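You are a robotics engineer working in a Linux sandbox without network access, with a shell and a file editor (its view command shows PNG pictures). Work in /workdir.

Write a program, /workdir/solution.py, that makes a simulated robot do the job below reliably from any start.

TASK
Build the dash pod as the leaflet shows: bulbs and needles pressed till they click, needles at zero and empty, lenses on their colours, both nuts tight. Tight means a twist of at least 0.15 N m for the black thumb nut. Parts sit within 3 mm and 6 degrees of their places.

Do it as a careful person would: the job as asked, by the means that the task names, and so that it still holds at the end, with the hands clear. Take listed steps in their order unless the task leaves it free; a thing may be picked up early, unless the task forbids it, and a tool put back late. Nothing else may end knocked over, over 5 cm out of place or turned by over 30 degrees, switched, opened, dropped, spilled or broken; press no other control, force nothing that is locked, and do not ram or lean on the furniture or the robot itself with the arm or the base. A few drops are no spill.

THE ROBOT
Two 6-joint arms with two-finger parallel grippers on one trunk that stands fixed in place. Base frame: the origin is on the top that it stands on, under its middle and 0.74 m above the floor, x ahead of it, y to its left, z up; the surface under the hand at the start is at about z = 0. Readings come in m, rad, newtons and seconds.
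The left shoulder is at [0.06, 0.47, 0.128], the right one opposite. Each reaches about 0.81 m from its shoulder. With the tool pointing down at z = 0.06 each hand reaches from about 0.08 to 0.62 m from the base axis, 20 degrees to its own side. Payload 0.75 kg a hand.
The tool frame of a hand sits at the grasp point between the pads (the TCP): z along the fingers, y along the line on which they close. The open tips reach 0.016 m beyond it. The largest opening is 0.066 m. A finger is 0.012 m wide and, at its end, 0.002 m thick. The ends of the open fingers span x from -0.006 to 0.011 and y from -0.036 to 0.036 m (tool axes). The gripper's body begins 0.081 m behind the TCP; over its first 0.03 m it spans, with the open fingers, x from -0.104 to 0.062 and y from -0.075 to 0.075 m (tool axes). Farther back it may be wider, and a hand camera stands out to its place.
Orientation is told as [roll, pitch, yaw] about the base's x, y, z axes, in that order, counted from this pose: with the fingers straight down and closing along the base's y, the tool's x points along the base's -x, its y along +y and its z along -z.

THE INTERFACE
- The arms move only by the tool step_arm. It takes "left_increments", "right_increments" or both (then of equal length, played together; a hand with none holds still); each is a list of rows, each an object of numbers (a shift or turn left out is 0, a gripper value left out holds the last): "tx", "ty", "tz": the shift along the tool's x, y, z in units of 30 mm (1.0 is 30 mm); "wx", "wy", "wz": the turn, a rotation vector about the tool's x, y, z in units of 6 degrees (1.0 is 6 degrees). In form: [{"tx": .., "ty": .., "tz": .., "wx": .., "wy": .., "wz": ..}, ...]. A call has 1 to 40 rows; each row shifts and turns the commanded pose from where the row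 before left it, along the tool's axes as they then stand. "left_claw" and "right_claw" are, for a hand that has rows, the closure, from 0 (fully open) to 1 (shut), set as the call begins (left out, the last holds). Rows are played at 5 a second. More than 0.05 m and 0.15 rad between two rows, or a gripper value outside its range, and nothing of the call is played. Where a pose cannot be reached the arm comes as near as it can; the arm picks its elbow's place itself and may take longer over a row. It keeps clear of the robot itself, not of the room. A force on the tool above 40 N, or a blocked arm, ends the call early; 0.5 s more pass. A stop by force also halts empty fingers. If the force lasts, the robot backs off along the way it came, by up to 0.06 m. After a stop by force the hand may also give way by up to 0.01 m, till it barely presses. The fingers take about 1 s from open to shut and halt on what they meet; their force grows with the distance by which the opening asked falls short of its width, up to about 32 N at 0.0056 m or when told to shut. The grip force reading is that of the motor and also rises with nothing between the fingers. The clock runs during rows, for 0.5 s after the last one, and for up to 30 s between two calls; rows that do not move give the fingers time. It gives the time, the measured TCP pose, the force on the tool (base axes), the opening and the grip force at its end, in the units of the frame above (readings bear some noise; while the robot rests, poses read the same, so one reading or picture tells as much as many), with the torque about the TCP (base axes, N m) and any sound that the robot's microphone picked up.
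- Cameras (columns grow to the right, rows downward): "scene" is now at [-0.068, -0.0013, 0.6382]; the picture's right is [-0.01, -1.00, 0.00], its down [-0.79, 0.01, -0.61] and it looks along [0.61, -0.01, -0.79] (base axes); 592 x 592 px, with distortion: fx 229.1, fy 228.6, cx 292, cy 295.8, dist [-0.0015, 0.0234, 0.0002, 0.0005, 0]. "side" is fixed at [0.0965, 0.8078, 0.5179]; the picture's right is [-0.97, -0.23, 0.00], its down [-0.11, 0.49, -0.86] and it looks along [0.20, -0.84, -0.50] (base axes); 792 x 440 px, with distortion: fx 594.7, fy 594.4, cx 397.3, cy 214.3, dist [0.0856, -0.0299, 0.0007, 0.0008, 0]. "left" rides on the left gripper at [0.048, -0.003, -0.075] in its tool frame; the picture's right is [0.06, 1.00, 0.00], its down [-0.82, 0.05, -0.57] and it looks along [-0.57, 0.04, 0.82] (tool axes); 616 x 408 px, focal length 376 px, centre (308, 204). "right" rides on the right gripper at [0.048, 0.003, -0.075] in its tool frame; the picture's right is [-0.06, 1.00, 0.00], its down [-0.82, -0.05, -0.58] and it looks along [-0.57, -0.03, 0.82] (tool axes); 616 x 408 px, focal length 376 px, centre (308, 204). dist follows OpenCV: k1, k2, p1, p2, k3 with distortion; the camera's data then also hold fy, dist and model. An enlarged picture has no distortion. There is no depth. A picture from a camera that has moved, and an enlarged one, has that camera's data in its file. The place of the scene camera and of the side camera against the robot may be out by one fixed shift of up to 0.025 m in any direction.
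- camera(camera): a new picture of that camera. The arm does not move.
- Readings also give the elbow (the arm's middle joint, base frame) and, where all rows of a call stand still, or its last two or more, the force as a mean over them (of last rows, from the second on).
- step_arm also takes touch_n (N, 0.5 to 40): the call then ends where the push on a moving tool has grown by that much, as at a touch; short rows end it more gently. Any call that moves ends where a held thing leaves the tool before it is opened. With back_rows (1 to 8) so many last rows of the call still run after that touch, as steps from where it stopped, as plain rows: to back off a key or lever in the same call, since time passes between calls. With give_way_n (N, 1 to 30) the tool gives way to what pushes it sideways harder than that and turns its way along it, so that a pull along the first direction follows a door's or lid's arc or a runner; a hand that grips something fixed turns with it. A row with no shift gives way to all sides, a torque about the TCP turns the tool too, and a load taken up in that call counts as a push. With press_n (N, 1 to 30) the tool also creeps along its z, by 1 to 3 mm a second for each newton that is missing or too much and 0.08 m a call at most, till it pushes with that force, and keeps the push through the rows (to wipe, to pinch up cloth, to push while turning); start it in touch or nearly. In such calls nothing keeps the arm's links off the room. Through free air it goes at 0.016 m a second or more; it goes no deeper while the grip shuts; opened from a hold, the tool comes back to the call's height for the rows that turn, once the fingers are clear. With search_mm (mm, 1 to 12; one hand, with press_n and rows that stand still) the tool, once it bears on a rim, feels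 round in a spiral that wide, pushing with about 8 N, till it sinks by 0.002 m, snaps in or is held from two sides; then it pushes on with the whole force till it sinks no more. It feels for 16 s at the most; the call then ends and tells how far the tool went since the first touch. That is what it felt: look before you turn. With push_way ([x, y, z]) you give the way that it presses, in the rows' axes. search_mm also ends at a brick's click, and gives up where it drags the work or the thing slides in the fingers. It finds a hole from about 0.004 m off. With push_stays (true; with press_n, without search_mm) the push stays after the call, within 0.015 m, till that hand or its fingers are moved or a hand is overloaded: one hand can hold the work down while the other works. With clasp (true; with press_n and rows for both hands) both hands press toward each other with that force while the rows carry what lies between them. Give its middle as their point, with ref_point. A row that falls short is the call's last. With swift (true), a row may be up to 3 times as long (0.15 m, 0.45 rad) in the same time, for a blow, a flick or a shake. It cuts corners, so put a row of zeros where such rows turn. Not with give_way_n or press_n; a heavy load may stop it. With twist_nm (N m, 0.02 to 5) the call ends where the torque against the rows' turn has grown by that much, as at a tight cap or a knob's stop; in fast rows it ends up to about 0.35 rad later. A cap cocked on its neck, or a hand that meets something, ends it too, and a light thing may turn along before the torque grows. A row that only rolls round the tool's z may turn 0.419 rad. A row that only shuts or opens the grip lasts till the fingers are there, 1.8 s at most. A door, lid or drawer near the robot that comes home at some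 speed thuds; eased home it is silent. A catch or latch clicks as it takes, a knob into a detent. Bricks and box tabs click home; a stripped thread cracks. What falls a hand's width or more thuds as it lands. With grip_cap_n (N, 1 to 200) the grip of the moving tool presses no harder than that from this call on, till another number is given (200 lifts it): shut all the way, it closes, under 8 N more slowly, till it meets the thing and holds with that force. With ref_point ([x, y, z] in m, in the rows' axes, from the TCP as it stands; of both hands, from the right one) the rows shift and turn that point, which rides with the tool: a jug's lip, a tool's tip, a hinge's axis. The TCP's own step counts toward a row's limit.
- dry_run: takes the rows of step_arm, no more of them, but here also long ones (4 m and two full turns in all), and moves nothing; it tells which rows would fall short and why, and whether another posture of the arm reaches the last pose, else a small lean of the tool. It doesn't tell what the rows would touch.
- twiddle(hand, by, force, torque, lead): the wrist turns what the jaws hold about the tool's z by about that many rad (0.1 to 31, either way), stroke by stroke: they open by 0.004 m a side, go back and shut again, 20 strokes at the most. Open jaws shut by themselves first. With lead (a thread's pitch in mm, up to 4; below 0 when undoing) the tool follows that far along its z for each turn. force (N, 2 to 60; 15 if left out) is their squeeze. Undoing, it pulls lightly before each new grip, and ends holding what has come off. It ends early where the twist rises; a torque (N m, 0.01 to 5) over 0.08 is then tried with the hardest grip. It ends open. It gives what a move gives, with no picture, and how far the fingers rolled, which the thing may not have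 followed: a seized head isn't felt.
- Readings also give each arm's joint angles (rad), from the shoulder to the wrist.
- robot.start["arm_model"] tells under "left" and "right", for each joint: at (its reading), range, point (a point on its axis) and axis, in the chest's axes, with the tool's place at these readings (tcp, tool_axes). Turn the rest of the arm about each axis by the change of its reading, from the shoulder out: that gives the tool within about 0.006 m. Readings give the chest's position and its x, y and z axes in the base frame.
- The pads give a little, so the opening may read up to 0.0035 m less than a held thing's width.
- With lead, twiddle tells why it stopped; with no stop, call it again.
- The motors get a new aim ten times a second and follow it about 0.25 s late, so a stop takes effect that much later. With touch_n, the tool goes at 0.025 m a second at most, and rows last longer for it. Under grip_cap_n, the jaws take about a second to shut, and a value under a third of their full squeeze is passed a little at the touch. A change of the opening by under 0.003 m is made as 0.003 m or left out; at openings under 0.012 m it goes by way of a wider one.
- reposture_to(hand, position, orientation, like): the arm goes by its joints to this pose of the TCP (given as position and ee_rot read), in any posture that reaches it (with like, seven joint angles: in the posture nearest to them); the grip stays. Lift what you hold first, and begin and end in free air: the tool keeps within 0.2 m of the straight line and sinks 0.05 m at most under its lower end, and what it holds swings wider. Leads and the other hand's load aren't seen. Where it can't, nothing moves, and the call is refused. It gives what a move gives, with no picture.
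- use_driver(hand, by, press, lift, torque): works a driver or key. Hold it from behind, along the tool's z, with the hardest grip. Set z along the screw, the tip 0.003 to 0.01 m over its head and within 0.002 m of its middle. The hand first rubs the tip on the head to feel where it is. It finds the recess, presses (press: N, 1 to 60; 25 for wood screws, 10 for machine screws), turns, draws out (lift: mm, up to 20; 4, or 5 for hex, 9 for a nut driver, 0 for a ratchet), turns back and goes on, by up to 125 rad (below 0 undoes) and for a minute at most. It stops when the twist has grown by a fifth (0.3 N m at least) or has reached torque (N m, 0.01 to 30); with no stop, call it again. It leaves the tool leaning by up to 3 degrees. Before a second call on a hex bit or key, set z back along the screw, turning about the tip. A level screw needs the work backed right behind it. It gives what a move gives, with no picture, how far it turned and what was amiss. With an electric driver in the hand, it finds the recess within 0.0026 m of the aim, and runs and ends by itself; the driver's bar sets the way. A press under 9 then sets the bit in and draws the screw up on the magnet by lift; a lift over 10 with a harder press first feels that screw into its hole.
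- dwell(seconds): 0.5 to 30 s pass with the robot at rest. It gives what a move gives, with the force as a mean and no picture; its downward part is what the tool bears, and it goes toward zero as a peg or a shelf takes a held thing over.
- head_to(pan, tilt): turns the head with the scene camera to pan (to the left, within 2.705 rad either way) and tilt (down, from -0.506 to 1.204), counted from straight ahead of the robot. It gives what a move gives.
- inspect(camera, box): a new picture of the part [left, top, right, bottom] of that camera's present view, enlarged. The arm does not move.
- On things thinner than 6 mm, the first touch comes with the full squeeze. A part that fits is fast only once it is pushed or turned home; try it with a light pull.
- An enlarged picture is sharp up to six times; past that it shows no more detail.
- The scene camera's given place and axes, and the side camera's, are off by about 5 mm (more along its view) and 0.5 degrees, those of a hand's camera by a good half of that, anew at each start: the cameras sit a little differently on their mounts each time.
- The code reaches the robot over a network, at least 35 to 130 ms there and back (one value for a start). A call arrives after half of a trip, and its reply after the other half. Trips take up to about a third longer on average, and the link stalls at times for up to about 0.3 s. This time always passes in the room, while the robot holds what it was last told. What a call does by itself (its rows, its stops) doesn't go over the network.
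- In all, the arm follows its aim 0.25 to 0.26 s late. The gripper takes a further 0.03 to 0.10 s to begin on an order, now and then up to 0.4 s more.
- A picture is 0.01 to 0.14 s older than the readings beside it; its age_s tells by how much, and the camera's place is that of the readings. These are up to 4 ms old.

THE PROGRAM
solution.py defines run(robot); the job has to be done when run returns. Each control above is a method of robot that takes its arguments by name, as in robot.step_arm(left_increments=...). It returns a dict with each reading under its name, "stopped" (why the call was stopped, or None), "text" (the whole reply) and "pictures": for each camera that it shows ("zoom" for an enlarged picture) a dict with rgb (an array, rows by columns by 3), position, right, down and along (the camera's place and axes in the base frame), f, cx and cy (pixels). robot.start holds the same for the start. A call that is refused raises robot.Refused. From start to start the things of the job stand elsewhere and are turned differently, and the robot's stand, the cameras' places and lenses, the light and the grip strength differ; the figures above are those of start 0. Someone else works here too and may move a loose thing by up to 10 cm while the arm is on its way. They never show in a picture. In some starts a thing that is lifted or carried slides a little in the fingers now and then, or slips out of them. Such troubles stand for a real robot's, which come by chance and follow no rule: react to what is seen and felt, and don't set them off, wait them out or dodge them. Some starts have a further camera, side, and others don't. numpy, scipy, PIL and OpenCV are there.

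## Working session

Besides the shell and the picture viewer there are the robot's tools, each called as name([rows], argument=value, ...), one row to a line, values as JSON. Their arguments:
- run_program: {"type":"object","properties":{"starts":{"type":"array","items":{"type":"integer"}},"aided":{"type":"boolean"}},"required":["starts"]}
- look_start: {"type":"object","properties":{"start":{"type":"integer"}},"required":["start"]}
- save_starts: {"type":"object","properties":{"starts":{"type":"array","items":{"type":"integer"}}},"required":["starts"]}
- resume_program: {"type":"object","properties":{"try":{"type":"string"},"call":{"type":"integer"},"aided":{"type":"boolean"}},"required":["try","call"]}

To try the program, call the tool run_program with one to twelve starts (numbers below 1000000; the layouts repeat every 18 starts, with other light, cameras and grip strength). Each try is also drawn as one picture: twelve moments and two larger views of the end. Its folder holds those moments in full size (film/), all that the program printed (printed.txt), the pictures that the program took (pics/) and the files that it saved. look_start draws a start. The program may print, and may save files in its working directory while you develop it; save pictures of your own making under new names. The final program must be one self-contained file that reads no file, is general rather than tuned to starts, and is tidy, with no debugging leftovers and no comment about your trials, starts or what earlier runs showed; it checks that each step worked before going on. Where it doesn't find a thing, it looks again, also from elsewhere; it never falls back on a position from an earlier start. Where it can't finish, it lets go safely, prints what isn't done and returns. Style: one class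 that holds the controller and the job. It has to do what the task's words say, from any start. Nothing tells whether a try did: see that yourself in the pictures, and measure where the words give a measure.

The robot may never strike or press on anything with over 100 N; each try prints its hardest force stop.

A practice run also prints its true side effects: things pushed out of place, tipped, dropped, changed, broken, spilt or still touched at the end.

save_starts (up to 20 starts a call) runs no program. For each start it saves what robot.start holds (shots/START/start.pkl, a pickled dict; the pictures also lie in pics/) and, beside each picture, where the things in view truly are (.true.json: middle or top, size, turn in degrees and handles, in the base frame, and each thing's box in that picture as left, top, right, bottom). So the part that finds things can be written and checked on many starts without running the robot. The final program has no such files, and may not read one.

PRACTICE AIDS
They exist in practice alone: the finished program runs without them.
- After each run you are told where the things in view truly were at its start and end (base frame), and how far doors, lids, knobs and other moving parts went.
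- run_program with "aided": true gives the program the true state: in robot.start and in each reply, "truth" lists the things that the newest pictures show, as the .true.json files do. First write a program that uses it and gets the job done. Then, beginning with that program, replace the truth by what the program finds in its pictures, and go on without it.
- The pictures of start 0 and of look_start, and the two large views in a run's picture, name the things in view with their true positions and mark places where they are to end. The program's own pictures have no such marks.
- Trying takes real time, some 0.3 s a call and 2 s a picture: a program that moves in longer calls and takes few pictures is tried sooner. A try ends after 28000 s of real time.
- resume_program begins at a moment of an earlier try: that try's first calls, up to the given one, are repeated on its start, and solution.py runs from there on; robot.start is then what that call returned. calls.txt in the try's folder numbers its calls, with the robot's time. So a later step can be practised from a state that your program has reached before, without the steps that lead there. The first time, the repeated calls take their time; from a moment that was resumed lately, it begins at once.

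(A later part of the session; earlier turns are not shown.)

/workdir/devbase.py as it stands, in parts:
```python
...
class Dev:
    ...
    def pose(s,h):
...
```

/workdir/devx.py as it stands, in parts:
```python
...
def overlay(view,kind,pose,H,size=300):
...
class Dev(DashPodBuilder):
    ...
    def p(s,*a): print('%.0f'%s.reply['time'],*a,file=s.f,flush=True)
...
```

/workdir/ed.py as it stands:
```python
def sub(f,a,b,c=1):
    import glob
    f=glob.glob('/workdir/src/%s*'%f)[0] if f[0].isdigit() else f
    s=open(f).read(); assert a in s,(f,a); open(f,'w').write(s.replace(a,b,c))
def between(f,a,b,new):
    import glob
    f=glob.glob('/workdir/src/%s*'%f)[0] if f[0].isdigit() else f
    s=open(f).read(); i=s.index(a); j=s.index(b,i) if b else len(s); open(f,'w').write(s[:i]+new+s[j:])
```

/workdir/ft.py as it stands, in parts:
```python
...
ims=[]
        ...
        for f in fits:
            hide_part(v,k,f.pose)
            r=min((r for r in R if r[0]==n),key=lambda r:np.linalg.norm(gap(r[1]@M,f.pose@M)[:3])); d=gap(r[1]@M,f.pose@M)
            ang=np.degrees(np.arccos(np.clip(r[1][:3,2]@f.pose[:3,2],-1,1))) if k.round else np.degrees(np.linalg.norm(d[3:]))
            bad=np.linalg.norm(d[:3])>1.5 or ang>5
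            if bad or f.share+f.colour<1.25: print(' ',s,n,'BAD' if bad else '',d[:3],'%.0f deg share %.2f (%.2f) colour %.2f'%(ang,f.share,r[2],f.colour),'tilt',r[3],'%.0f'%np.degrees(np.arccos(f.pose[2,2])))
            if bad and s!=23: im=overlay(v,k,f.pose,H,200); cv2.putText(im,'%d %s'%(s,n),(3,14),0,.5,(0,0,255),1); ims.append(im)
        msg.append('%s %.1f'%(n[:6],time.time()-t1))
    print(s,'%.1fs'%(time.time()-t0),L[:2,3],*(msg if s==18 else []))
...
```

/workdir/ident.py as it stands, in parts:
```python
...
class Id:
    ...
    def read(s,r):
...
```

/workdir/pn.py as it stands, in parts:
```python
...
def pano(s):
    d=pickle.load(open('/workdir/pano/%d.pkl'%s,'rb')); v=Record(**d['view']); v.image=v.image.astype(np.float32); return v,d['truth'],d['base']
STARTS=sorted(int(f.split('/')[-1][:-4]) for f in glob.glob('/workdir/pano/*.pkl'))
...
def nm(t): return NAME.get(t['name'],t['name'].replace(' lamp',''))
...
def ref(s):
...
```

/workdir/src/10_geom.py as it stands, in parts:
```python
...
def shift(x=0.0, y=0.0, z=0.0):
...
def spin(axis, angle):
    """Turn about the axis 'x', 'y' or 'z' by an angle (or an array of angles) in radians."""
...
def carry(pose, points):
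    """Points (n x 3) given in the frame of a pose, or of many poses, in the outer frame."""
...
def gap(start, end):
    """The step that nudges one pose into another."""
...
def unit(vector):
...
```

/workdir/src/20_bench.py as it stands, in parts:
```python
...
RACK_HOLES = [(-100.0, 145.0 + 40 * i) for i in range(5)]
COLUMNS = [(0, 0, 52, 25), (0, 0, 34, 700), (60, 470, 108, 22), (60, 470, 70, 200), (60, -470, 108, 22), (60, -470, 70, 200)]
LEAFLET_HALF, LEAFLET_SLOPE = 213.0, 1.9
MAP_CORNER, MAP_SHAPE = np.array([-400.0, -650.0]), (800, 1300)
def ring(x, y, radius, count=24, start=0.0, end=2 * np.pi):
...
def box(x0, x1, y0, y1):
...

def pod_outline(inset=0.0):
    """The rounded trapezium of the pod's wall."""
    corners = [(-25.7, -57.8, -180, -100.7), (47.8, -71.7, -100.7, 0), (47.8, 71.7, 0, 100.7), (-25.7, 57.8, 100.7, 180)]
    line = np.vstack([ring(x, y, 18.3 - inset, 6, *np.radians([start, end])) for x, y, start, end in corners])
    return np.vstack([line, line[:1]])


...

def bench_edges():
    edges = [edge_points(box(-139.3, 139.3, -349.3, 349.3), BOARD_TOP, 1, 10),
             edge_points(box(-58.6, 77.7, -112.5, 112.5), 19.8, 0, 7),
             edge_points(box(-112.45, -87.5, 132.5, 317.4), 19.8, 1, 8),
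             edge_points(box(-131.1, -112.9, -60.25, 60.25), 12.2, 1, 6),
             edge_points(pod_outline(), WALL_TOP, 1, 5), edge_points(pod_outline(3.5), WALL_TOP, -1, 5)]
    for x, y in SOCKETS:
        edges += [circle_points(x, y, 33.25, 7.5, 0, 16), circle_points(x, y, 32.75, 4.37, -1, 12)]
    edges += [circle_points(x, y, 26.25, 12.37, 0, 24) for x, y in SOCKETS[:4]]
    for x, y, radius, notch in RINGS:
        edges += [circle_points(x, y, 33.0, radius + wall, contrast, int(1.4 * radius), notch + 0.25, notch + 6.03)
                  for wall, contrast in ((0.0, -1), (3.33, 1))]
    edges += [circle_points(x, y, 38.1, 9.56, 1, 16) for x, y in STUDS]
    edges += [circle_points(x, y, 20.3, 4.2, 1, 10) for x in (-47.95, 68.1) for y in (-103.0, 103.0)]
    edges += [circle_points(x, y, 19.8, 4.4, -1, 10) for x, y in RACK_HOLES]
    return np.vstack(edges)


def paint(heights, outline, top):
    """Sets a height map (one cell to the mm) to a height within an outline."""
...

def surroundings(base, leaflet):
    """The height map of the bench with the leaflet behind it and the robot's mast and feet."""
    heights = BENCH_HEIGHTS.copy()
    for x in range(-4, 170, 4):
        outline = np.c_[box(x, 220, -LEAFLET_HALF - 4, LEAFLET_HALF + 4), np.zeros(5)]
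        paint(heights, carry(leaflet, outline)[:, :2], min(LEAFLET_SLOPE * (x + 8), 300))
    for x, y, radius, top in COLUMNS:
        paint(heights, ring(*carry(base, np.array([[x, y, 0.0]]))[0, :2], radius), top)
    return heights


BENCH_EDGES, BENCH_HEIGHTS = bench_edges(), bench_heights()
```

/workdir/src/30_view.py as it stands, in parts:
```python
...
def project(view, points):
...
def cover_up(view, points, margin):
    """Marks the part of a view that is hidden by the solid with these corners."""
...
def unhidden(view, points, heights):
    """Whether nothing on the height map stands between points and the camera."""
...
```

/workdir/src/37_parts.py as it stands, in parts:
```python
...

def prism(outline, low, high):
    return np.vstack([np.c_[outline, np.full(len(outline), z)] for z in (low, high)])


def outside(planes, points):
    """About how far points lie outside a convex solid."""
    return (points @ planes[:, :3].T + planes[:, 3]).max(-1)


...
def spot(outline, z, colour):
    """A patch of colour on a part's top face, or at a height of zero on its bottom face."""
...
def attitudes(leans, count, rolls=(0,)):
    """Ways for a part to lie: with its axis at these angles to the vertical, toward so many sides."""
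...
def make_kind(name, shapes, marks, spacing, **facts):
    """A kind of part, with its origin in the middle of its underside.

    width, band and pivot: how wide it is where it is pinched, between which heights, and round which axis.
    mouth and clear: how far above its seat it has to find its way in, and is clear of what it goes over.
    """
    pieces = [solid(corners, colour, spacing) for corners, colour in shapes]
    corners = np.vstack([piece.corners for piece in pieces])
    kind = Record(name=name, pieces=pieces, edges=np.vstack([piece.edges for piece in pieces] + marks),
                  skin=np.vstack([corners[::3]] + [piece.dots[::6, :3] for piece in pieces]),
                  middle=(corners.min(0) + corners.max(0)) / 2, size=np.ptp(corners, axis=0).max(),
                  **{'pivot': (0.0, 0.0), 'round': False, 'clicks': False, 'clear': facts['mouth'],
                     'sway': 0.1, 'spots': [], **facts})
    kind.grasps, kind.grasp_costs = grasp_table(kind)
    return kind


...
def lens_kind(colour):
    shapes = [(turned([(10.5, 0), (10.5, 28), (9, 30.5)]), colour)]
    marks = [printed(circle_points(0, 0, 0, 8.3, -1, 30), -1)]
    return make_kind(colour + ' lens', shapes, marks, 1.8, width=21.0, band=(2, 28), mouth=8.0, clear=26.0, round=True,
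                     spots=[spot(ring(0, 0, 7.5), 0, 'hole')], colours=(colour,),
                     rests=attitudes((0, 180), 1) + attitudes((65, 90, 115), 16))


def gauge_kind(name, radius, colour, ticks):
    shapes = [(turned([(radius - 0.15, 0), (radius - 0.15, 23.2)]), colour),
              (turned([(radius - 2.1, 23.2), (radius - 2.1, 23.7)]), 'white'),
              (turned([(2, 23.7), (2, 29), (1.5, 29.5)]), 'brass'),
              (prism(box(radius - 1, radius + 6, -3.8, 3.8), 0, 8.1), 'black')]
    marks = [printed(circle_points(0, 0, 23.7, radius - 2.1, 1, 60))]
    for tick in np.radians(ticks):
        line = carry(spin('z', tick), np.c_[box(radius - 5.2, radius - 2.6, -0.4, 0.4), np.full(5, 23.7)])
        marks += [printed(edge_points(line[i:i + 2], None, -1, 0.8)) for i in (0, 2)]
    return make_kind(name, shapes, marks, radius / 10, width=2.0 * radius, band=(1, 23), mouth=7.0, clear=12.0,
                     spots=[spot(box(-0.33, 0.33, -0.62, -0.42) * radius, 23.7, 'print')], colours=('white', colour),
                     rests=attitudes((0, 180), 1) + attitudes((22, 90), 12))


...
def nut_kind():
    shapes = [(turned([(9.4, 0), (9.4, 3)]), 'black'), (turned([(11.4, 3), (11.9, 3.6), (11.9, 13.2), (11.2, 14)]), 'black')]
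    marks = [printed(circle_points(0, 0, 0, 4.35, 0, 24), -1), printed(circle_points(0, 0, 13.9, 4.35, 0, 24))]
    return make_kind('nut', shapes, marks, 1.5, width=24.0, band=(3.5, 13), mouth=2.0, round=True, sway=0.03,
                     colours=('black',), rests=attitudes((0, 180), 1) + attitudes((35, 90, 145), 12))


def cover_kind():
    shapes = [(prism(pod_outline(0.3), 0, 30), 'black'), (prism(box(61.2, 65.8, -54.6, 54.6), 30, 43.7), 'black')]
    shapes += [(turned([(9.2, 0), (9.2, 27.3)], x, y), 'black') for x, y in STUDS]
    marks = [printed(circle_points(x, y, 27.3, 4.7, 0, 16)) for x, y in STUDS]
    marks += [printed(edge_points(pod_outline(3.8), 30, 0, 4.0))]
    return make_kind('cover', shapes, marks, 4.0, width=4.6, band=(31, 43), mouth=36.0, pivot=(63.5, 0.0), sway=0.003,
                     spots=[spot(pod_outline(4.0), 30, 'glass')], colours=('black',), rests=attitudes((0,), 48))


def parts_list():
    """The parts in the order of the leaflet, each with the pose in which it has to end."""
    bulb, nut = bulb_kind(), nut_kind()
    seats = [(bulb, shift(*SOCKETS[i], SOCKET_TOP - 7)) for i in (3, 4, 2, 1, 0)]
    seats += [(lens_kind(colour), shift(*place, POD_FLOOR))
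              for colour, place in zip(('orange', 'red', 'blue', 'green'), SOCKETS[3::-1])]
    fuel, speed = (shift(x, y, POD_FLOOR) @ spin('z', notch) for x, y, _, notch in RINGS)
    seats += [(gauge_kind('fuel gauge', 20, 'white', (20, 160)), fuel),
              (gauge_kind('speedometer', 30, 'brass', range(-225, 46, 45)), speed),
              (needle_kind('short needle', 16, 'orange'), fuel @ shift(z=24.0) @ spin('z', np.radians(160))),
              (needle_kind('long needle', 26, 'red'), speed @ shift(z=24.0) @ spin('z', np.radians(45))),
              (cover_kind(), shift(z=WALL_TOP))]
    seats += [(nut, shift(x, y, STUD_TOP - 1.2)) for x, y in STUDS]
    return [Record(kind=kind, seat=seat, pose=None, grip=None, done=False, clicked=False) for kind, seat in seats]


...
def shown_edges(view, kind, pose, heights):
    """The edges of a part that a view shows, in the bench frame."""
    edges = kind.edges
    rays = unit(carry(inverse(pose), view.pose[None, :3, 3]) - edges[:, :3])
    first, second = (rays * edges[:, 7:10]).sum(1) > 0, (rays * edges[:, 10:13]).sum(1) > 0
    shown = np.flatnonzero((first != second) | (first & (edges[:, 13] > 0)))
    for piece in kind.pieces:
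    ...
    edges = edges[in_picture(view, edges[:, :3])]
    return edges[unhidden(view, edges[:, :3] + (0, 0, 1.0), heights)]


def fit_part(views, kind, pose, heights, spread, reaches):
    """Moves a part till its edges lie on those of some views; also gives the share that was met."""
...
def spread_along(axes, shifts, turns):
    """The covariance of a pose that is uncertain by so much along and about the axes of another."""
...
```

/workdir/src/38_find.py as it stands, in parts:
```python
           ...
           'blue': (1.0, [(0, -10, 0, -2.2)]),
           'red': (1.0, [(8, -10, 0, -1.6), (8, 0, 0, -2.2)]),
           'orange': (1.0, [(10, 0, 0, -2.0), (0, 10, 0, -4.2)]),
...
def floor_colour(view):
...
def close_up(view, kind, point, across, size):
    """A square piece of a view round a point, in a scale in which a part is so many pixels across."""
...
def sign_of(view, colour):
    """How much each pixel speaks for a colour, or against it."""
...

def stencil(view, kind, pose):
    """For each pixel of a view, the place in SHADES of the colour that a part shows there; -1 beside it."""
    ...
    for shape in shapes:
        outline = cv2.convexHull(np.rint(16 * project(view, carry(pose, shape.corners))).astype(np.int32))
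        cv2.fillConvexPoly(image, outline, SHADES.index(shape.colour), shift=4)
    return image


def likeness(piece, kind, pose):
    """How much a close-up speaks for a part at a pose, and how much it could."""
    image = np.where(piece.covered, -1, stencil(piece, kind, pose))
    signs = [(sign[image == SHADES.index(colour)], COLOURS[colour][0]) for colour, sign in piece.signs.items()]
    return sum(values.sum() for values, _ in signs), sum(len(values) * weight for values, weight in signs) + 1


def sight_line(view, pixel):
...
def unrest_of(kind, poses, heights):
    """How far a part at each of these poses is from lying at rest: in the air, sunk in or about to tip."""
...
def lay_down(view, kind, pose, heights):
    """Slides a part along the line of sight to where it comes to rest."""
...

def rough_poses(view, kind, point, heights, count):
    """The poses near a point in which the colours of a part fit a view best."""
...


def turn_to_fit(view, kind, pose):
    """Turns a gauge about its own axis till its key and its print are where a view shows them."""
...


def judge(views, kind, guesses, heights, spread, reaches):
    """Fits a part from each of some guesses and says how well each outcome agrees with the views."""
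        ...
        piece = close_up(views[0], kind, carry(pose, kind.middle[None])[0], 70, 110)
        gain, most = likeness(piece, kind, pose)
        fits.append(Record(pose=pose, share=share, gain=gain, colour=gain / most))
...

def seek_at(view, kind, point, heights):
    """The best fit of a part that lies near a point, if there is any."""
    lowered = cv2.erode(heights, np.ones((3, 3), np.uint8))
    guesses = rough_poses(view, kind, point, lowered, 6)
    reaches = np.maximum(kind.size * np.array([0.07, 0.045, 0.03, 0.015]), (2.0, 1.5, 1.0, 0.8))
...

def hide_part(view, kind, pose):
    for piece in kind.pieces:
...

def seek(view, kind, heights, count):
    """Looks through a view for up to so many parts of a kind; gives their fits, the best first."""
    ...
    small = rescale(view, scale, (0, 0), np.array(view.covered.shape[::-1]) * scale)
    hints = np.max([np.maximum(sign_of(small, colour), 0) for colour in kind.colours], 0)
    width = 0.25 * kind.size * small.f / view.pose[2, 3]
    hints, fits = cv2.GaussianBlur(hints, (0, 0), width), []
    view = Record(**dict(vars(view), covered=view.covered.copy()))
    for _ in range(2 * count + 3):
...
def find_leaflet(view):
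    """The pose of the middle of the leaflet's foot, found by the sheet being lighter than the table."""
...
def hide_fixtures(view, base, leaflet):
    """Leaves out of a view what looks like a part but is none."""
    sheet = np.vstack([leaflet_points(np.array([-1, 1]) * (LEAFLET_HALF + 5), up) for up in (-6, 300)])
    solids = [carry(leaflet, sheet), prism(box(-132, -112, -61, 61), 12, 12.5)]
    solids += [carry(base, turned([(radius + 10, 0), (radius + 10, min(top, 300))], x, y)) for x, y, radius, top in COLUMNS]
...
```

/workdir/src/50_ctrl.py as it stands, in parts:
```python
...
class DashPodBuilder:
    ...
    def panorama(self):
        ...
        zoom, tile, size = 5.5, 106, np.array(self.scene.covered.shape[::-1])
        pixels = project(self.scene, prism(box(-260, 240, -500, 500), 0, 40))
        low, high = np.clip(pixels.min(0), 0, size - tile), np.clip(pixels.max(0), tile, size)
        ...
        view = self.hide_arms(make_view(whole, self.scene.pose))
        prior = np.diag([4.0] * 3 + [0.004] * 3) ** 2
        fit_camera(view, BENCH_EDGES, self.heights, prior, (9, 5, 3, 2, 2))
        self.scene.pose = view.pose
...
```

View /workdir/tmp/a.png

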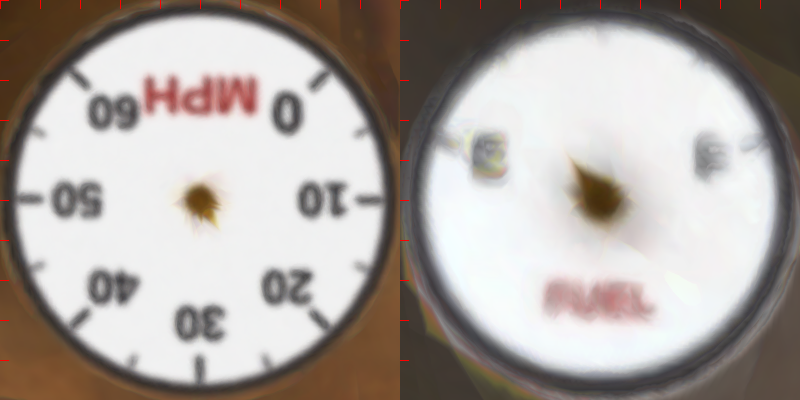

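```bash
cd /workdir && python - <<'E'
from ed import *
sub('37',"def gauge_kind(name, radius, colour, ticks):","def gauge_kind(name, radius, colour, ticks, word):")
sub('37',"spots=[spot(box(-0.33, 0.33, -0.62, -0.42) * radius, 23.7, 'print')], colours=('white', colour)","spots=[spot(word, 23.7, 'print')], colours=('white',)")
sub('37',"'white', (20, 160)), fuel)","'pale', (20, 160), box(-5.5, 5.5, -12, -8.3)), fuel)")
sub('37',"range(-225, 46, 45)), speed)","range(-225, 46, 45), box(-8.5, 8.5, 12.7, 18.6)), speed)")
between('38',"           'red': (1.0","           'glass'","""           'red': (1.0, [(11, -10, 0, -2.4), (11, 0, 1.5, -3.0)]),
           'orange': (1.0, [(10, 2, 0, -1.2), (3, 16, 4, -6.4)]),
           'yellow': (1.5, [(-28, 18, 0.7, -1.5), (10, 0, 1, 2.5), (0, 0, 5, 4.5), (-10, 0, 0, 3.2)]),
           'white': (1.0, [(-10, -20, 4, 2.5), (0, 0, 9, 4.8), (10, 10, 0, 2.2), (15, 0, 0, 3.0)]),
           'pale': (0.5, [(-4, -10, 2, 2.2), (0, 0, 8, 6.0), (10, 10, 0, 2.2)]),
           'black': (1.0, [(-2, -8, -7.5, -4.9)]),
           'hole': (2.0, [(0, 0, -4, -3.0)]),
           'print': (4.0, [(25, -20, 0, -0.3), (0, 0, 8, 5.0)]),
           'metal': (0.4, [(0, -10, 0, 1.5)]),
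           'brass': (0.3, [(-20, 22, -2, -3.5)]),
""")
between('20',"COLUMNS =","LEAFLET_HALF","LEAFLET_HALF"*0)
sub('20',"""def surroundings(base, leaflet):""",'''def fixtures(base):
    """The corners of the robot's feet, shoulders and mast."""
    foot = np.array([(x, way * y) for x, y in ((116, 64), (53, 129), (-32, 129), (-120, 64)) for way in (1, -1)])
    shapes = [(ring(0, 0, 52), 25), (ring(-10, 0, 40), 150)]
    for y in (470, -470):
        shapes += [(foot + (60, y), 22), (ring(60, y, 75), 200)]
    return [carry(base, prism(outline, 0, top)) for outline, top in shapes]


def surroundings(base, leaflet):''')
sub('20',"""    for x, y, radius, top in COLUMNS:
        paint(heights, ring(*carry(base, np.array([[x, y, 0.0]]))[0, :2], radius), top)
""","""    for corners in fixtures(base):
        paint(heights, cv2.convexHull(np.float32(corners[:, :2]))[:, 0], corners[:, 2].max())
""")
s=open('src/37_parts.py').read(); i=s.index('def prism('); j=s.index('def outside(')
pr=s[i:j]; sub('37',pr,''); sub('20','def pod_outline',pr+'def pod_outline')
between('38',"    solids = [carry(leaflet","\n\n\n" ,"""    for corners in [carry(leaflet, sheet), prism(box(-132, -112, -61, 61), 12, 12.5)] + fixtures(base):
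        cover_up(view, corners, view.f / 300)""")
between('38',"    hints = np.max(","    view = Record(**","""    hints = np.max([sign_of(small, colour) for colour in kind.colours], 0).clip(0) * in_work_area(small)
    width = 0.25 * kind.size * small.f / view.pose[2, 3]
    hints, fits = cv2.GaussianBlur(hints, (0, 0), width) - cv2.GaussianBlur(hints, (0, 0), 2.5 * width), []
""")
sub('38',"def seek(view",'''def in_work_area(view):
    """Which pixels of a view look at the part of the table that the hands can get at."""
    rows, columns = np.indices(view.covered.shape)
    lines = np.dstack([(np.dstack([columns, rows]) - view.centre) / view.f, np.ones(rows.shape)]) @ view.pose[:3, :3].T
    places = view.pose[:2, 3] + lines[..., :2] * (view.pose[2, 3] - 15) / np.maximum(-lines[..., 2:], 0.01)
    return np.all((places > WORK_AREA.min(0)) & (places < WORK_AREA.max(0)), -1)


def seek(view''')
sub('20',"def bench_edges():","WORK_AREA = box(-270, 250, -510, 510)\n\n\ndef bench_edges():")
sub('50',"prism(box(-260, 240, -500, 500), 0, 40)","prism(WORK_AREA, 0, 40)")
sub('50',"""        prior = np.diag([4.0] * 3 + [0.004] * 3) ** 2
        fit_camera""","""        view.covered |= cv2.dilate(np.uint8(image.max(2) == 0), np.ones((7, 7), np.uint8))
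        prior = np.diag([4.0] * 3 + [0.004] * 3) ** 2
        fit_camera""")
sub('pn.py',"v.image=v.image.astype(np.float32);","v.covered|=cv2.dilate(np.uint8(v.image.max(2)==0),np.ones((9,9),np.uint8)); v.image=v.image.astype(np.float32);")
E
python ft.py
```

```text
  18 fuel gauge BAD [-2.37 -1.63  2.19] 12 deg share 0.75 (0.72) colour 0.86 tilt 26 27
  18 bulb  [-0.   -0.01 -0.02] 1 deg share 0.67 (0.66) colour 0.42 tilt 0 1
  18 bulb  [-0.15 -0.15  0.34] 0 deg share 0.74 (0.76) colour 0.34 tilt 180 180
18 4.7s [176.  66.] cover 0.2 speedo 0.3 fuel g 0.4 long n 0.3 orange 0.1 red le 0.1 blue l 0.1 green  0.1 bulb 1.6 nut 0.3 short  0.2
  MISSING 19 fuel gauge
19 5.7s [176.  42.]
  21 cover BAD [-2.64  1.45  1.85] 1 deg share 0.63 (0.32) colour 0.81 tilt 7 8
  21 bulb BAD [2.5  2.96 4.16] 55 deg share 0.59 (0.60) colour 0.57 tilt 0 55
21 5.6s [173.  -6.]
  23 cover BAD [-1.19  1.    1.34] 2 deg share 0.67 (0.38) colour 0.77 tilt 6 6
  23 red lens BAD [-0.3  -1.24  0.35] 180 deg share 0.62 (0.76) colour 0.95 tilt 90 90
  23 bulb  [ 0.04  0.04 -0.03] 0 deg share 0.66 (0.66) colour 0.43 tilt 0 0
23 5.2s [167. -18.]
  28 fuel gauge BAD [-2.9  -1.46  3.06] 0 deg share 0.75 (0.77) colour 0.90 tilt 21 22
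  28 long needle BAD [ 1.48 -1.01 -0.3 ] 180 deg share 0.53 (0.77) colour 0.90 tilt 180 1
28 4.1s [164.   0.]
  29 fuel gauge BAD [-2.48 -1.64  2.42] 1 deg share 0.70 (0.74) colour 0.90 tilt 24 25
  29 bulb  [-0.02 -0.04 -0.01] 1 deg share 0.64 (0.62) colour 0.61 tilt 90 90
  29 bulb  [-0.02 -0.15  0.01] 3 deg share 0.57 (0.65) colour 0.67 tilt 90 89
29 4.8s [170.   6.]
  30 cover  [-0.02 -0.23 -0.15] 3 deg share 0.55 (0.38) colour 0.58 tilt 0 3
  30 bulb BAD [0.05 1.54 0.09] 3 deg share 0.49 (0.82) colour 0.73 tilt 90 90
  30 bulb  [ 0.03  0.03 -0.03] 0 deg share 0.72 (0.72) colour 0.47 tilt 0 0
  30 bulb  [ 0.03  0.04 -0.02] 0 deg share 0.66 (0.67) colour 0.52 tilt 0 0
30 5.5s [173. -18.]
  31 cover BAD [-5.62  1.52  3.52] 2 deg share 0.58 (0.43) colour 0.77 tilt 6 6
  31 bulb  [ 0.02  0.02 -0.01] 1 deg share 0.91 (0.89) colour 0.30 tilt 0 1
  31 bulb BAD [2.73 2.61 4.16] 55 deg share 0.61 (0.71) colour 0.40 tilt 0 55
  MISSING 31 nut
31 6.2s [167.  18.]
  35 fuel gauge BAD [-4.41 -3.18  5.41] 4 deg share 0.73 (0.83) colour 0.89 tilt 22 23
35 3.9s [179.  48.]
```

View /workdir/tmp/a.png

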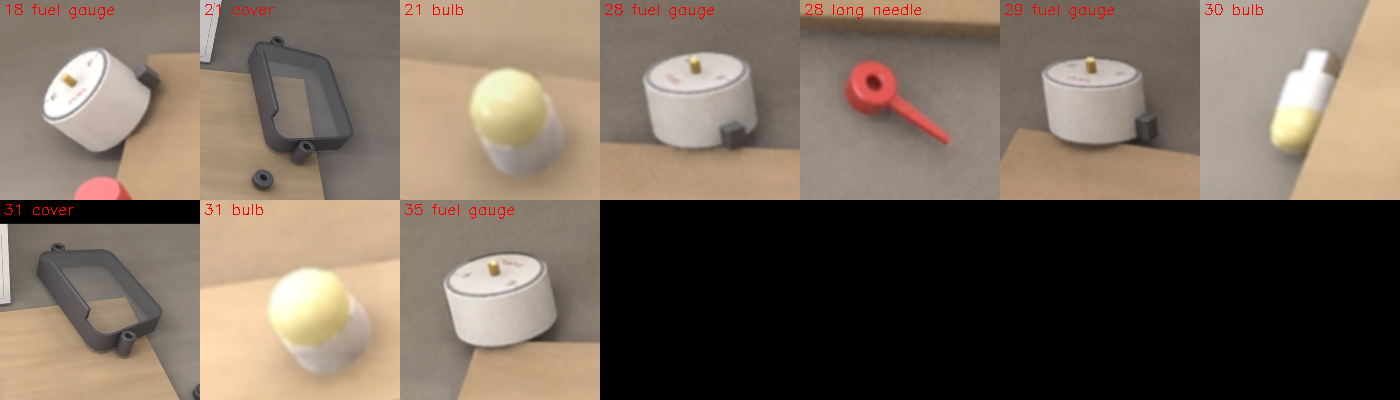

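```bash
cd /workdir && python - <<'E'
from ed import *
sub('38',"def stencil(view, kind, pose):","def stencil(view, kind, pose, heights=None):")
sub('38',"""        outline = cv2.convexHull(np.rint(16 * project(view, carry(pose, shape.corners))).astype(np.int32))
        cv2.fillConvexPoly(image, outline, SHADES.index(shape.colour), shift=4)
""","""        corners = carry(pose, shape.corners)
        corners = corners if heights is None else corners[unhidden(view, corners + (0, 0, 1.5), heights)]
        if len(corners) > 2:
            outline = cv2.convexHull(np.rint(16 * project(view, corners)).astype(np.int32))
            cv2.fillConvexPoly(image, outline, SHADES.index(shape.colour), shift=4)
""")
sub('38',"def likeness(piece, kind, pose):","def likeness(piece, kind, pose, heights=None):")
sub('38',"stencil(piece, kind, pose))\n    signs","stencil(piece, kind, pose, heights))\n    signs")
sub('38',"gain, most = likeness(piece, kind, pose)","gain, most = likeness(piece, kind, pose, heights)")
between('38',"def rough_poses","def turn_to_fit",'''def rough_poses(view, kind, point):
    """For each way in which a part may lean, the pose near a point in which its colours fit a view best."""
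    piece, best = close_up(view, kind, point, 30, 88), {}
    for attitude in kind.rests:
        pose = shift(*point) @ attitude @ shift(*-kind.middle)
        image = stencil(piece, kind, pose)[20:-20, 20:-20]
        score = sum(cv2.matchTemplate(sign, np.float32(image == SHADES.index(colour)), cv2.TM_CCORR)
                    for colour, sign in piece.signs.items())
        step = np.array(np.unravel_index(score.argmax(), score.shape))[::-1] - 20
        line = sight_line(piece, project(piece, point) + step) * np.linalg.norm(point - view.pose[:3, 3])
        best.setdefault(round(attitude[2, 2], 2), []).append((score.max(), shift(*view.pose[:3, 3] + line - point) @ pose))
    found = [sorted(entries, key=lambda entry: -entry[0]) for entries in best.values()]
    limit = max(15, 0.3 * max(entries[0][0] for entries in found))
    return [pose for entries in found for score, pose in entries[:1 + (len(entries) > 1)] if score > limit]


def flipped(kind, pose):
    """A part's pose with its ends exchanged."""
    return pose @ shift(*kind.middle) @ spin('x', np.pi) @ shift(*-kind.middle)


''')
between('38',"    guesses = rough_poses(","def hide_part",'''    guesses = rough_poses(view, kind, point)
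    guesses += [flipped(kind, guess) for guess in guesses if kind.even and abs(guess[2, 2]) < 0.1]
    guesses = [lay_down(view, kind, guess, lowered) for guess in guesses]
    reaches = np.maximum(kind.size * np.array([0.07, 0.045, 0.03, 0.015]), (2.0, 1.5, 1.0, 0.8))
    spread = spread_along(np.eye(4), (2, 2, 0.5), (0.05, 0.05, 0.15))
    if 'print' in [patch.colour for patch in kind.spots]:
        guesses = [turn_to_fit(view, kind, fit_part([view], kind, guess, heights, spread, reaches)[0]) for guess in guesses]
    for _ in range(2):
        fits = judge([view], kind, guesses, heights, spread, reaches)
        fits.sort(key=lambda fit: 0.04 * unrest_of(kind, fit.pose[None], lowered)[0] - fit.score)
        guesses = [lay_down(view, kind, fit.pose, lowered) for fit in fits[:3]]
    return fits[0] if fits else None


''')
sub('37',"'spots': [],","'spots': [], 'even': False,")
sub('37',"'hole')], colours=(colour,),\n                     rests=attitudes((0, 180), 1)","'hole')], colours=(colour,), even=True,\n                     rests=attitudes((0, 180), 1)")
sub('37',"colours=('black',), rests=attitudes((0, 180), 1)","colours=('black',), even=True, rests=attitudes((0, 180), 1)")
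sub('ft.py',"            hide_part(v,k,f.pose)\n","")
sub('ft.py',"        msg.append","        for f in fits: hide_part(v,k,f.pose)\n        msg.append")
sub('ft.py',"f.share+f.colour<1.25","f.share+f.colour<1.05")
sub('ft.py'," and s!=23","")
sub('ft.py',"bad=np.linalg.norm(d[:3])>1.5","bad=np.linalg.norm(d[:3])>(1.5 if r[3]%90==0 else 7)")
E
python ft.py
```

```text
  MISSING 18 fuel gauge
  18 bulb BAD [207.87  74.94  -8.4 ] 68 deg share 0.36 (0.77) colour 0.77 tilt 90 124
18 7.1s [176.  66.] cover 0.3 speedo 0.4 fuel g 1.5 long n 0.4 orange 0.2 red le 0.2 blue l 0.2 green  0.2 bulb 2.5 nut 0.4 short  0.2
  19 cover BAD [-1.1   0.65  1.24] 1 deg share 0.73 (0.42) colour 0.67 tilt 0 2
  MISSING 19 fuel gauge
19 6.6s [176.  42.]
  21 cover BAD [-6.18  3.31  5.91] 2 deg share 0.61 (0.32) colour 0.81 tilt 7 9
21 6.3s [173.  -6.]
  23 cover BAD [-5.92  4.08  7.59] 1 deg share 0.65 (0.38) colour 0.74 tilt 6 8
23 6.1s [167. -18.]
  28 cover BAD [-0.96  0.55  1.06] 1 deg share 0.73 (0.39) colour 0.66 tilt 0 2
28 4.8s [164.   0.]
  MISSING 29 bulb
29 6.6s [170.   6.]
  30 cover BAD [-2.54  1.51  3.33] 1 deg share 0.73 (0.38) colour 0.55 tilt 0 1
  30 bulb BAD [-0.22  1.34  0.1 ] 12 deg share 0.49 (0.82) colour 0.75 tilt 90 91
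30 6.3s [173. -18.]
  31 cover BAD [-5.15  2.98  3.85] 3 deg share 0.66 (0.43) colour 0.86 tilt 6 7
  31 bulb  [-0.02 -0.03 -0.01] 1 deg share 0.72 (0.71) colour 0.30 tilt 0 1
  31 nut BAD [ 1.62 -2.66 -4.48] 89 deg share 0.36 (0.62) colour 0.91 tilt 90 179
31 7.0s [167.  18.]
  35 cover BAD [-1.23  0.73  1.82] 2 deg share 0.77 (0.44) colour 0.66 tilt 0 2
35 4.6s [179.  48.]
```

View /workdir/tmp/a.png

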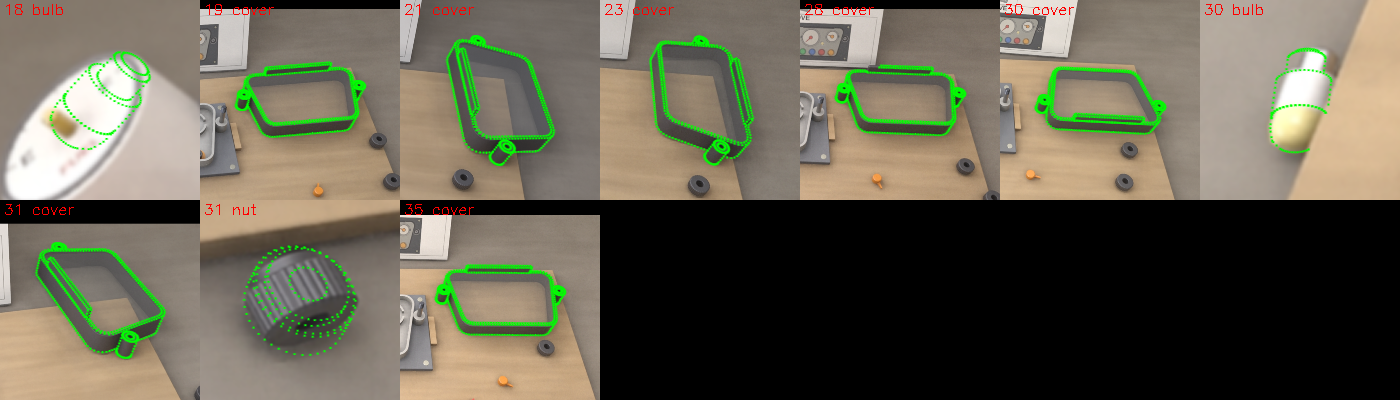

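```bash
cd /workdir && cat > t.py <<'E'
from pn import *
K={p.kind.name:p.kind for p in parts_list()}; k=K['cover']; out=[]
for s in (18,30):
    v,tr,b=pano(s); t=next(t for t in tr if nm(t)=='cover'); print(t)
    c=np.vstack([q.corners for q in k.pieces]); P=shift(*t['c'])@spin('z',np.radians(t['yaw']+90))@shift(*-(c.min(0)+c.max(0))/2); print(c.min(0),c.max(0))
    v.image=255*(v.image/140).clip(0,1)**1.5
    out.append(overlay(v,k,P,BENCH_HEIGHTS,1500)[420:1100,200:1300])
cv2.imwrite('tmp/a.jpg',np.vstack(out))
E
python t.py
```

```text
{'name': 'dash pod cover', 'centre': [0.411, -0.248, 0.034], 'size': [0.211, 0.11, 0.044], 'yaw': -90.0, 'tilt': 0, 'foot_top_z': [0.012, 0.056], 'c': array([  61., -238.,   34.])}
[ -43.7 -105.2    0. ] [ 65.8 105.2  43.7]
{'name': 'dash pod cover', 'centre': [0.347, -0.27, 0.034], 'size': [0.211, 0.11, 0.044], 'yaw': 90.0, 'tilt': 0, 'foot_top_z': [0.012, 0.056], 'c': array([  47., -260.,   34.])}
[ -43.7 -105.2    0. ] [ 65.8 105.2  43.7]
```

View /workdir/tmp/a.jpg

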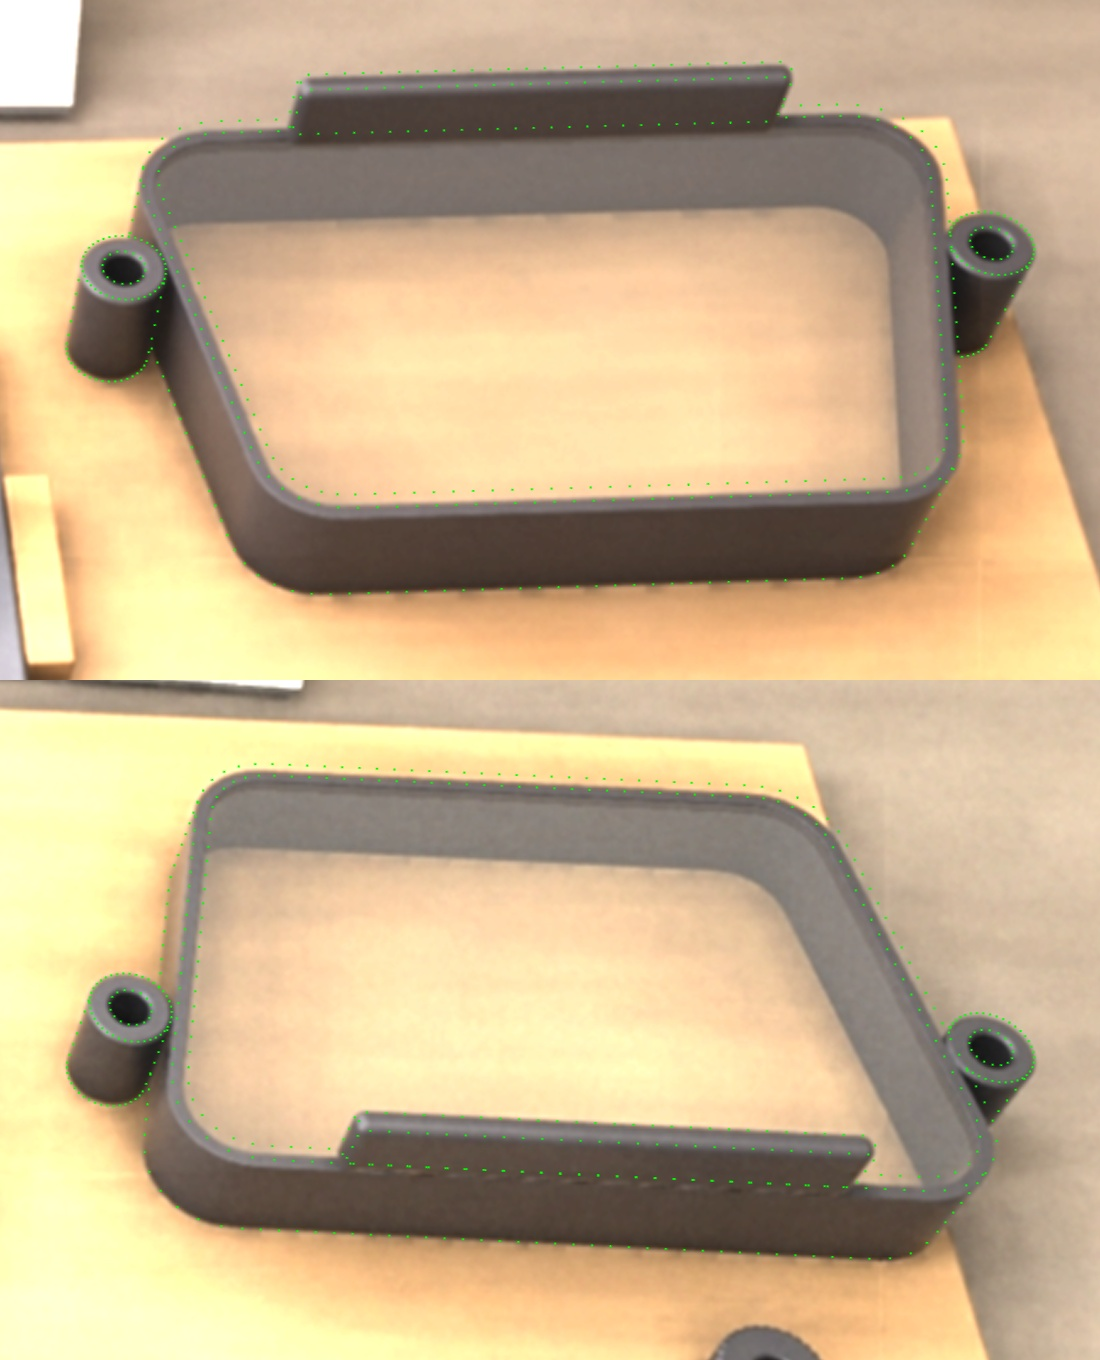

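```bash
cd /workdir && python - <<'E'
from ed import *
sub('37',"prism(pod_outline(0.3), 0, 30), 'black'), (prism(box(61.2, 65.8, -54.6, 54.6), 30, 43.7)","prism(pod_outline(0.3), 0, 27.2), 'black'), (prism(box(60.3, 65.7, -54.7, 54.7), 27.2, 43.7)")
sub('37',"pod_outline(3.8), 30, 0, 4.0)","pod_outline(3.0), 27.2, 1, 4.0)")
sub('37',"spot(pod_outline(4.0), 30,","spot(pod_outline(4.0), 27.2,")
sub('37',"width=4.6, band=(31, 43), mouth=36.0, pivot=(63.5, 0.0)","width=6.0, band=(30, 43), mouth=36.0, pivot=(63.0, 0.0)")
E
rm tmp/ref*.pkl; cat > fd.py <<'E'
from pn import *
import sys
K={p.kind.name:p.kind for p in parts_list()}; ims=[]
for a in sys.argv[1:]:
    s,n,i=a.split(','); s=int(s); n=next(x for x in K if x.startswith(n)); k=K[n]
    v,tr,b=pano(s); v.white=floor_colour(v); L=find_leaflet(v); H=surroundings(b,L); hide_fixtures(v,b,L); r=[r for r in ref(s) if r[0]==n][int(i)]; M=shift(*k.middle)
    c=(r[1]@M)[:3,3]; print(a,c,r[2:]); J=judge
    def judge(*x):
        f=J(*x)
        if len(f)>3:
          for g,q in zip(x[2],f): print('   lean %.0f->%.0f'%(np.degrees(np.arccos(g[2,2])),np.degrees(np.arccos(q.pose[2,2]))),gap(r[1]@M,q.pose@M)[:3],'share %.2f col %.2f score %.2f unrest %.1f'%(q.share,q.colour,q.score,unrest_of(k,q.pose[None],cv2.erode(H,np.ones((3,3))))[0]))
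        return f
    f=seek_at(v,k,c,H); judge=J; print('  ->',f and (f.share,f.colour))
    pc=close_up(v,k,c,100,200); ims.append(np.hstack([overlay(v,k,r[1],H,200),overlay(v,k,f.pose,H,200)]+[np.uint8(np.dstack([127+127*x/COLOURS[cc][0]]*3)) for cc,x in (list(pc.signs.items())*3)[:3]]))
cv2.imwrite('tmp/a.png',np.vstack(ims))
E
python ft.py | grep -v 's \['; python fd.py 18,fuel,0 19,fuel,0 31,nut,0
```

```text
  MISSING 18 fuel gauge
  18 bulb BAD [207.87  74.94  -8.4 ] 68 deg share 0.36 (0.77) colour 0.77 tilt 90 124
  MISSING 19 fuel gauge
  23 cover BAD [-5.56  3.17  7.69] 1 deg share 0.71 (0.52) colour 0.83 tilt 6 8
  MISSING 29 bulb
  30 bulb BAD [-0.22  1.34  0.1 ] 12 deg share 0.49 (0.82) colour 0.75 tilt 90 91
  31 bulb  [-0.02 -0.03 -0.01] 1 deg share 0.72 (0.71) colour 0.30 tilt 0 1
  31 nut BAD [ 1.62 -2.66 -4.48] 89 deg share 0.36 (0.62) colour 0.91 tilt 90 179
18,fuel,0 [107.62 362.51  23.02] (np.float32(0.7244865), 26)
  -> (np.float32(0.60365576), np.float32(0.8326228))
19,fuel,0 [ 54.84 370.6   20.99] (np.float32(0.79809976), 18)
  -> (np.float32(0.21964858), np.float32(0.66944414))
31,nut,0 [-157.86 -265.84   11.99] (np.float32(0.6191228), 90)
  -> (np.float32(0.3443621), np.float32(0.9046051))
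```

View /workdir/tmp/a.png

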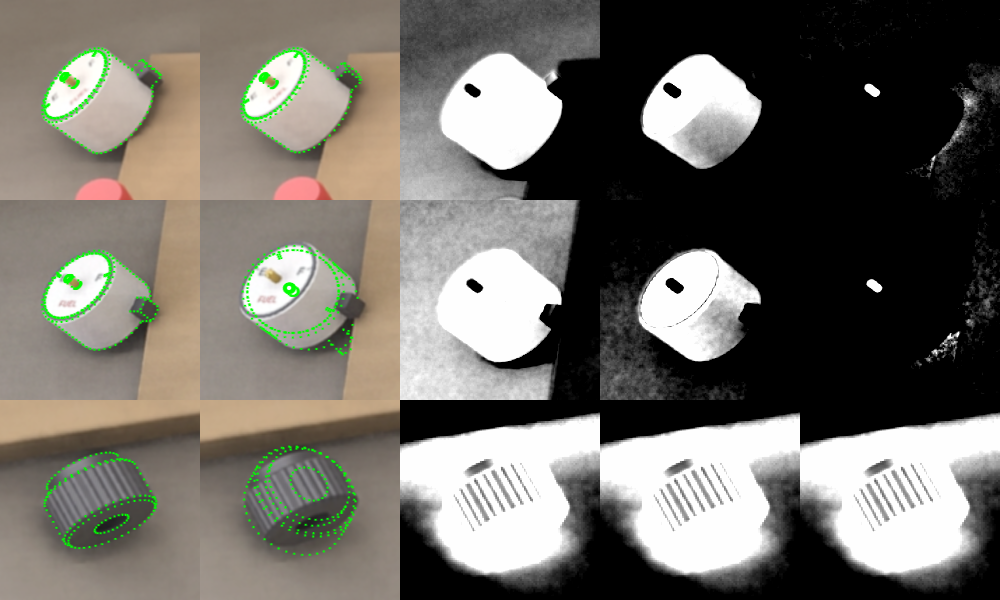

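```bash
cd /workdir && python - <<'E'
from ed import *
between('38',"def rough_poses","def flipped",'''def grain(view):
    """The way of the edges in a view, as the cosine and the sine of twice their normal's angle."""
    down, right = np.gradient(cv2.GaussianBlur(np.log(view.image + 10), (0, 0), 0.7), axis=(0, 1))
    layers = [(right ** 2 - down ** 2).sum(2), 2 * (right * down).sum(2)]
    strength = np.hypot(*layers) + 0.002
    return [cv2.GaussianBlur(layer / strength * (view.covered == 0), (0, 0), 0.6) for layer in layers]


def edge_stencils(view, kind, pose):
    """What the edges of a part would add to the grain of a view."""
    edges = shown_edges(view, kind, pose, None)
    pixels = project(view, edges[:, :3])
    x, y = unit(project(view, edges[:, :3] + 0.1 * edges[:, 3:6]) - pixels).T
    layers = np.zeros((2, *view.covered.shape), np.float32)
    layers[(slice(None), *np.rint(pixels).astype(int).T[::-1])] = y ** 2 - x ** 2, -2 * x * y
    return layers / (np.hypot(*layers).sum() + 1)


def rough_poses(view, kind, point):
    """For each way in which a part may lean, the poses near a point in which it fits a view best."""
    piece, found = close_up(view, kind, point, 32, 96), {}
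    layers, blank = grain(piece), Record(**dict(vars(piece), covered=0 * piece.covered))
    for attitude in kind.rests:
        pose = shift(*point) @ attitude @ shift(*-kind.middle)
        image = stencil(piece, kind, pose)[22:-22, 22:-22]
        pairs = [(sign, np.float32(image == SHADES.index(colour)) / kind.cover) for colour, sign in piece.signs.items()]
        pairs += zip(layers, edge_stencils(blank, kind, pose)[:, 22:-22, 22:-22])
        score = sum(cv2.matchTemplate(layer, pattern, cv2.TM_CCORR) for layer, pattern in pairs)
        step = np.array(np.unravel_index(score.argmax(), score.shape))[::-1] - 22
        line = sight_line(piece, project(piece, point) + step) * np.linalg.norm(point - view.pose[:3, 3])
        found.setdefault(round(attitude[2, 2], 2), []).append((score.max(), shift(*view.pose[:3, 3] + line - point) @ pose))
    found = [sorted(entries, key=lambda entry: -entry[0])[:2] for entries in found.values()]
    limit = max(0.3, 0.6 * max(entries[0][0] for entries in found))
    return [pose for entries in found for score, pose in entries if score > limit]


''')
sub('38',"/ kind.cover)","/ area)")
sub('38',"""    for attitude in kind.rests:
        pose = shift(*point) @ attitude""","""    area = 1.5 * (stencil(piece, kind, shift(*point - kind.middle)) >= 0).sum()
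    for attitude in kind.rests:
        pose = shift(*point) @ attitude""")
sub('37',"    return edges[unhidden(view, edges[:, :3] + (0, 0, 1.0), heights)]","    return edges if heights is None else edges[unhidden(view, edges[:, :3] + (0, 0, 1.0), heights)]")
sub('38',"'black': (1.0, [(-2, -8, -7.5, -4.9)])","'black': (1.0, [(-2, -8, -6, -4.3)])")
sub('38',"'pale': (0.5, [(-4, -10, 2, 2.2),","'pale': (0.5, [(-4, -10, 3, 2.0),")
E
python ft.py
```

```text
Traceback (most recent call last):
  File "/workdir/ft.py", line 9, in <module>
    k=kinds[n]; c=sum(p.kind is k for p in parts); t1=time.time(); fits=seek(v,k,H,c); M=shift(*k.middle)
                                                                        ~~~~^^^^^^^^^
  File "<string>", line 977, in seek
  File "<string>", line 935, in seek_at
  File "<string>", line 897, in rough_poses
  File "<string>", line 897, in <genexpr>
cv2.error: OpenCV(4.12.0) /io/opencv/modules/imgproc/src/templmatch.cpp:1168: error: (-215:Assertion failed) (depth == CV_8U || depth == CV_32F) && type == _templ.type() && _img.dims() <= 2 in function 'matchTemplate'
```

View /workdir/tmp/a.png

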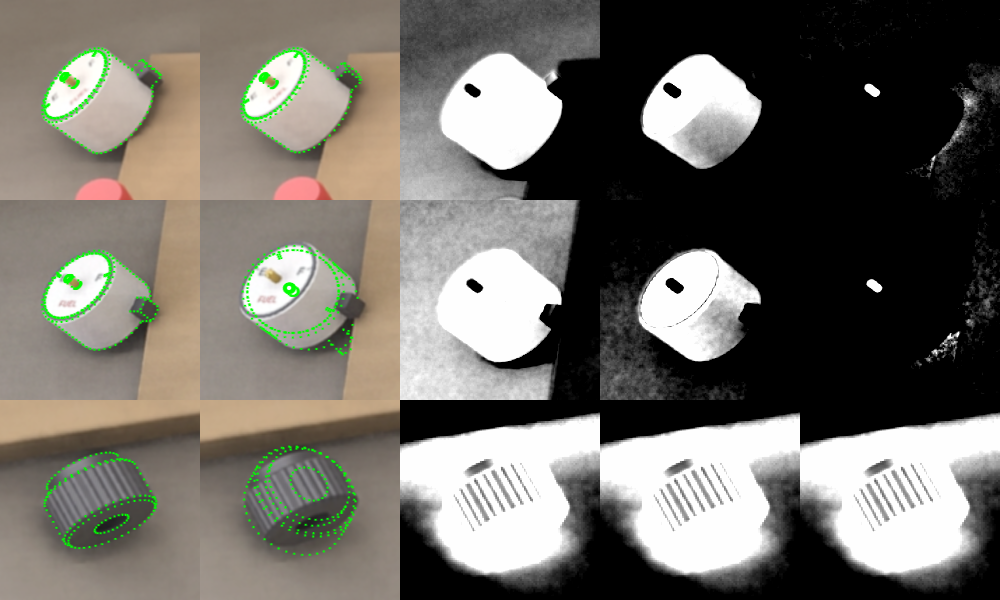

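```bash
cd /workdir && python - <<'E'
from ed import *
sub('38',"np.float32(image == SHADES.index(colour)) / area)","np.float32((image == SHADES.index(colour)) / area))")
E
python ft.py
```

```text
  18 fuel gauge BAD [-0.2  -0.09 -0.16] 11 deg share 0.79 (0.72) colour 0.80 tilt 26 27
18 7.7s [176.  66.] cover 0.4 speedo 0.4 fuel g 0.5 long n 0.7 orange 0.2 red le 0.3 blue l 0.3 green  0.3 bulb 3.1 nut 0.5 short  0.3
19 6.4s [176.  42.]
21 8.2s [173.  -6.]
  23 cover BAD [-5.57  3.17  7.7 ] 1 deg share 0.71 (0.52) colour 0.70 tilt 6 8
23 7.9s [167. -18.]
  28 long needle BAD [ 1.16 -0.8   0.41] 179 deg share 0.57 (0.77) colour 0.91 tilt 180 3
28 6.0s [164.   0.]
29 6.1s [170.   6.]
30 8.2s [173. -18.]
  31 bulb  [-0.02 -0.03 -0.01] 1 deg share 0.73 (0.71) colour 0.30 tilt 0 1
31 7.8s [167.  18.]
  35 long needle BAD [-0.23  0.    0.26] 179 deg share 0.82 (0.85) colour 0.62 tilt 0 178
35 6.1s [179.  48.]
```

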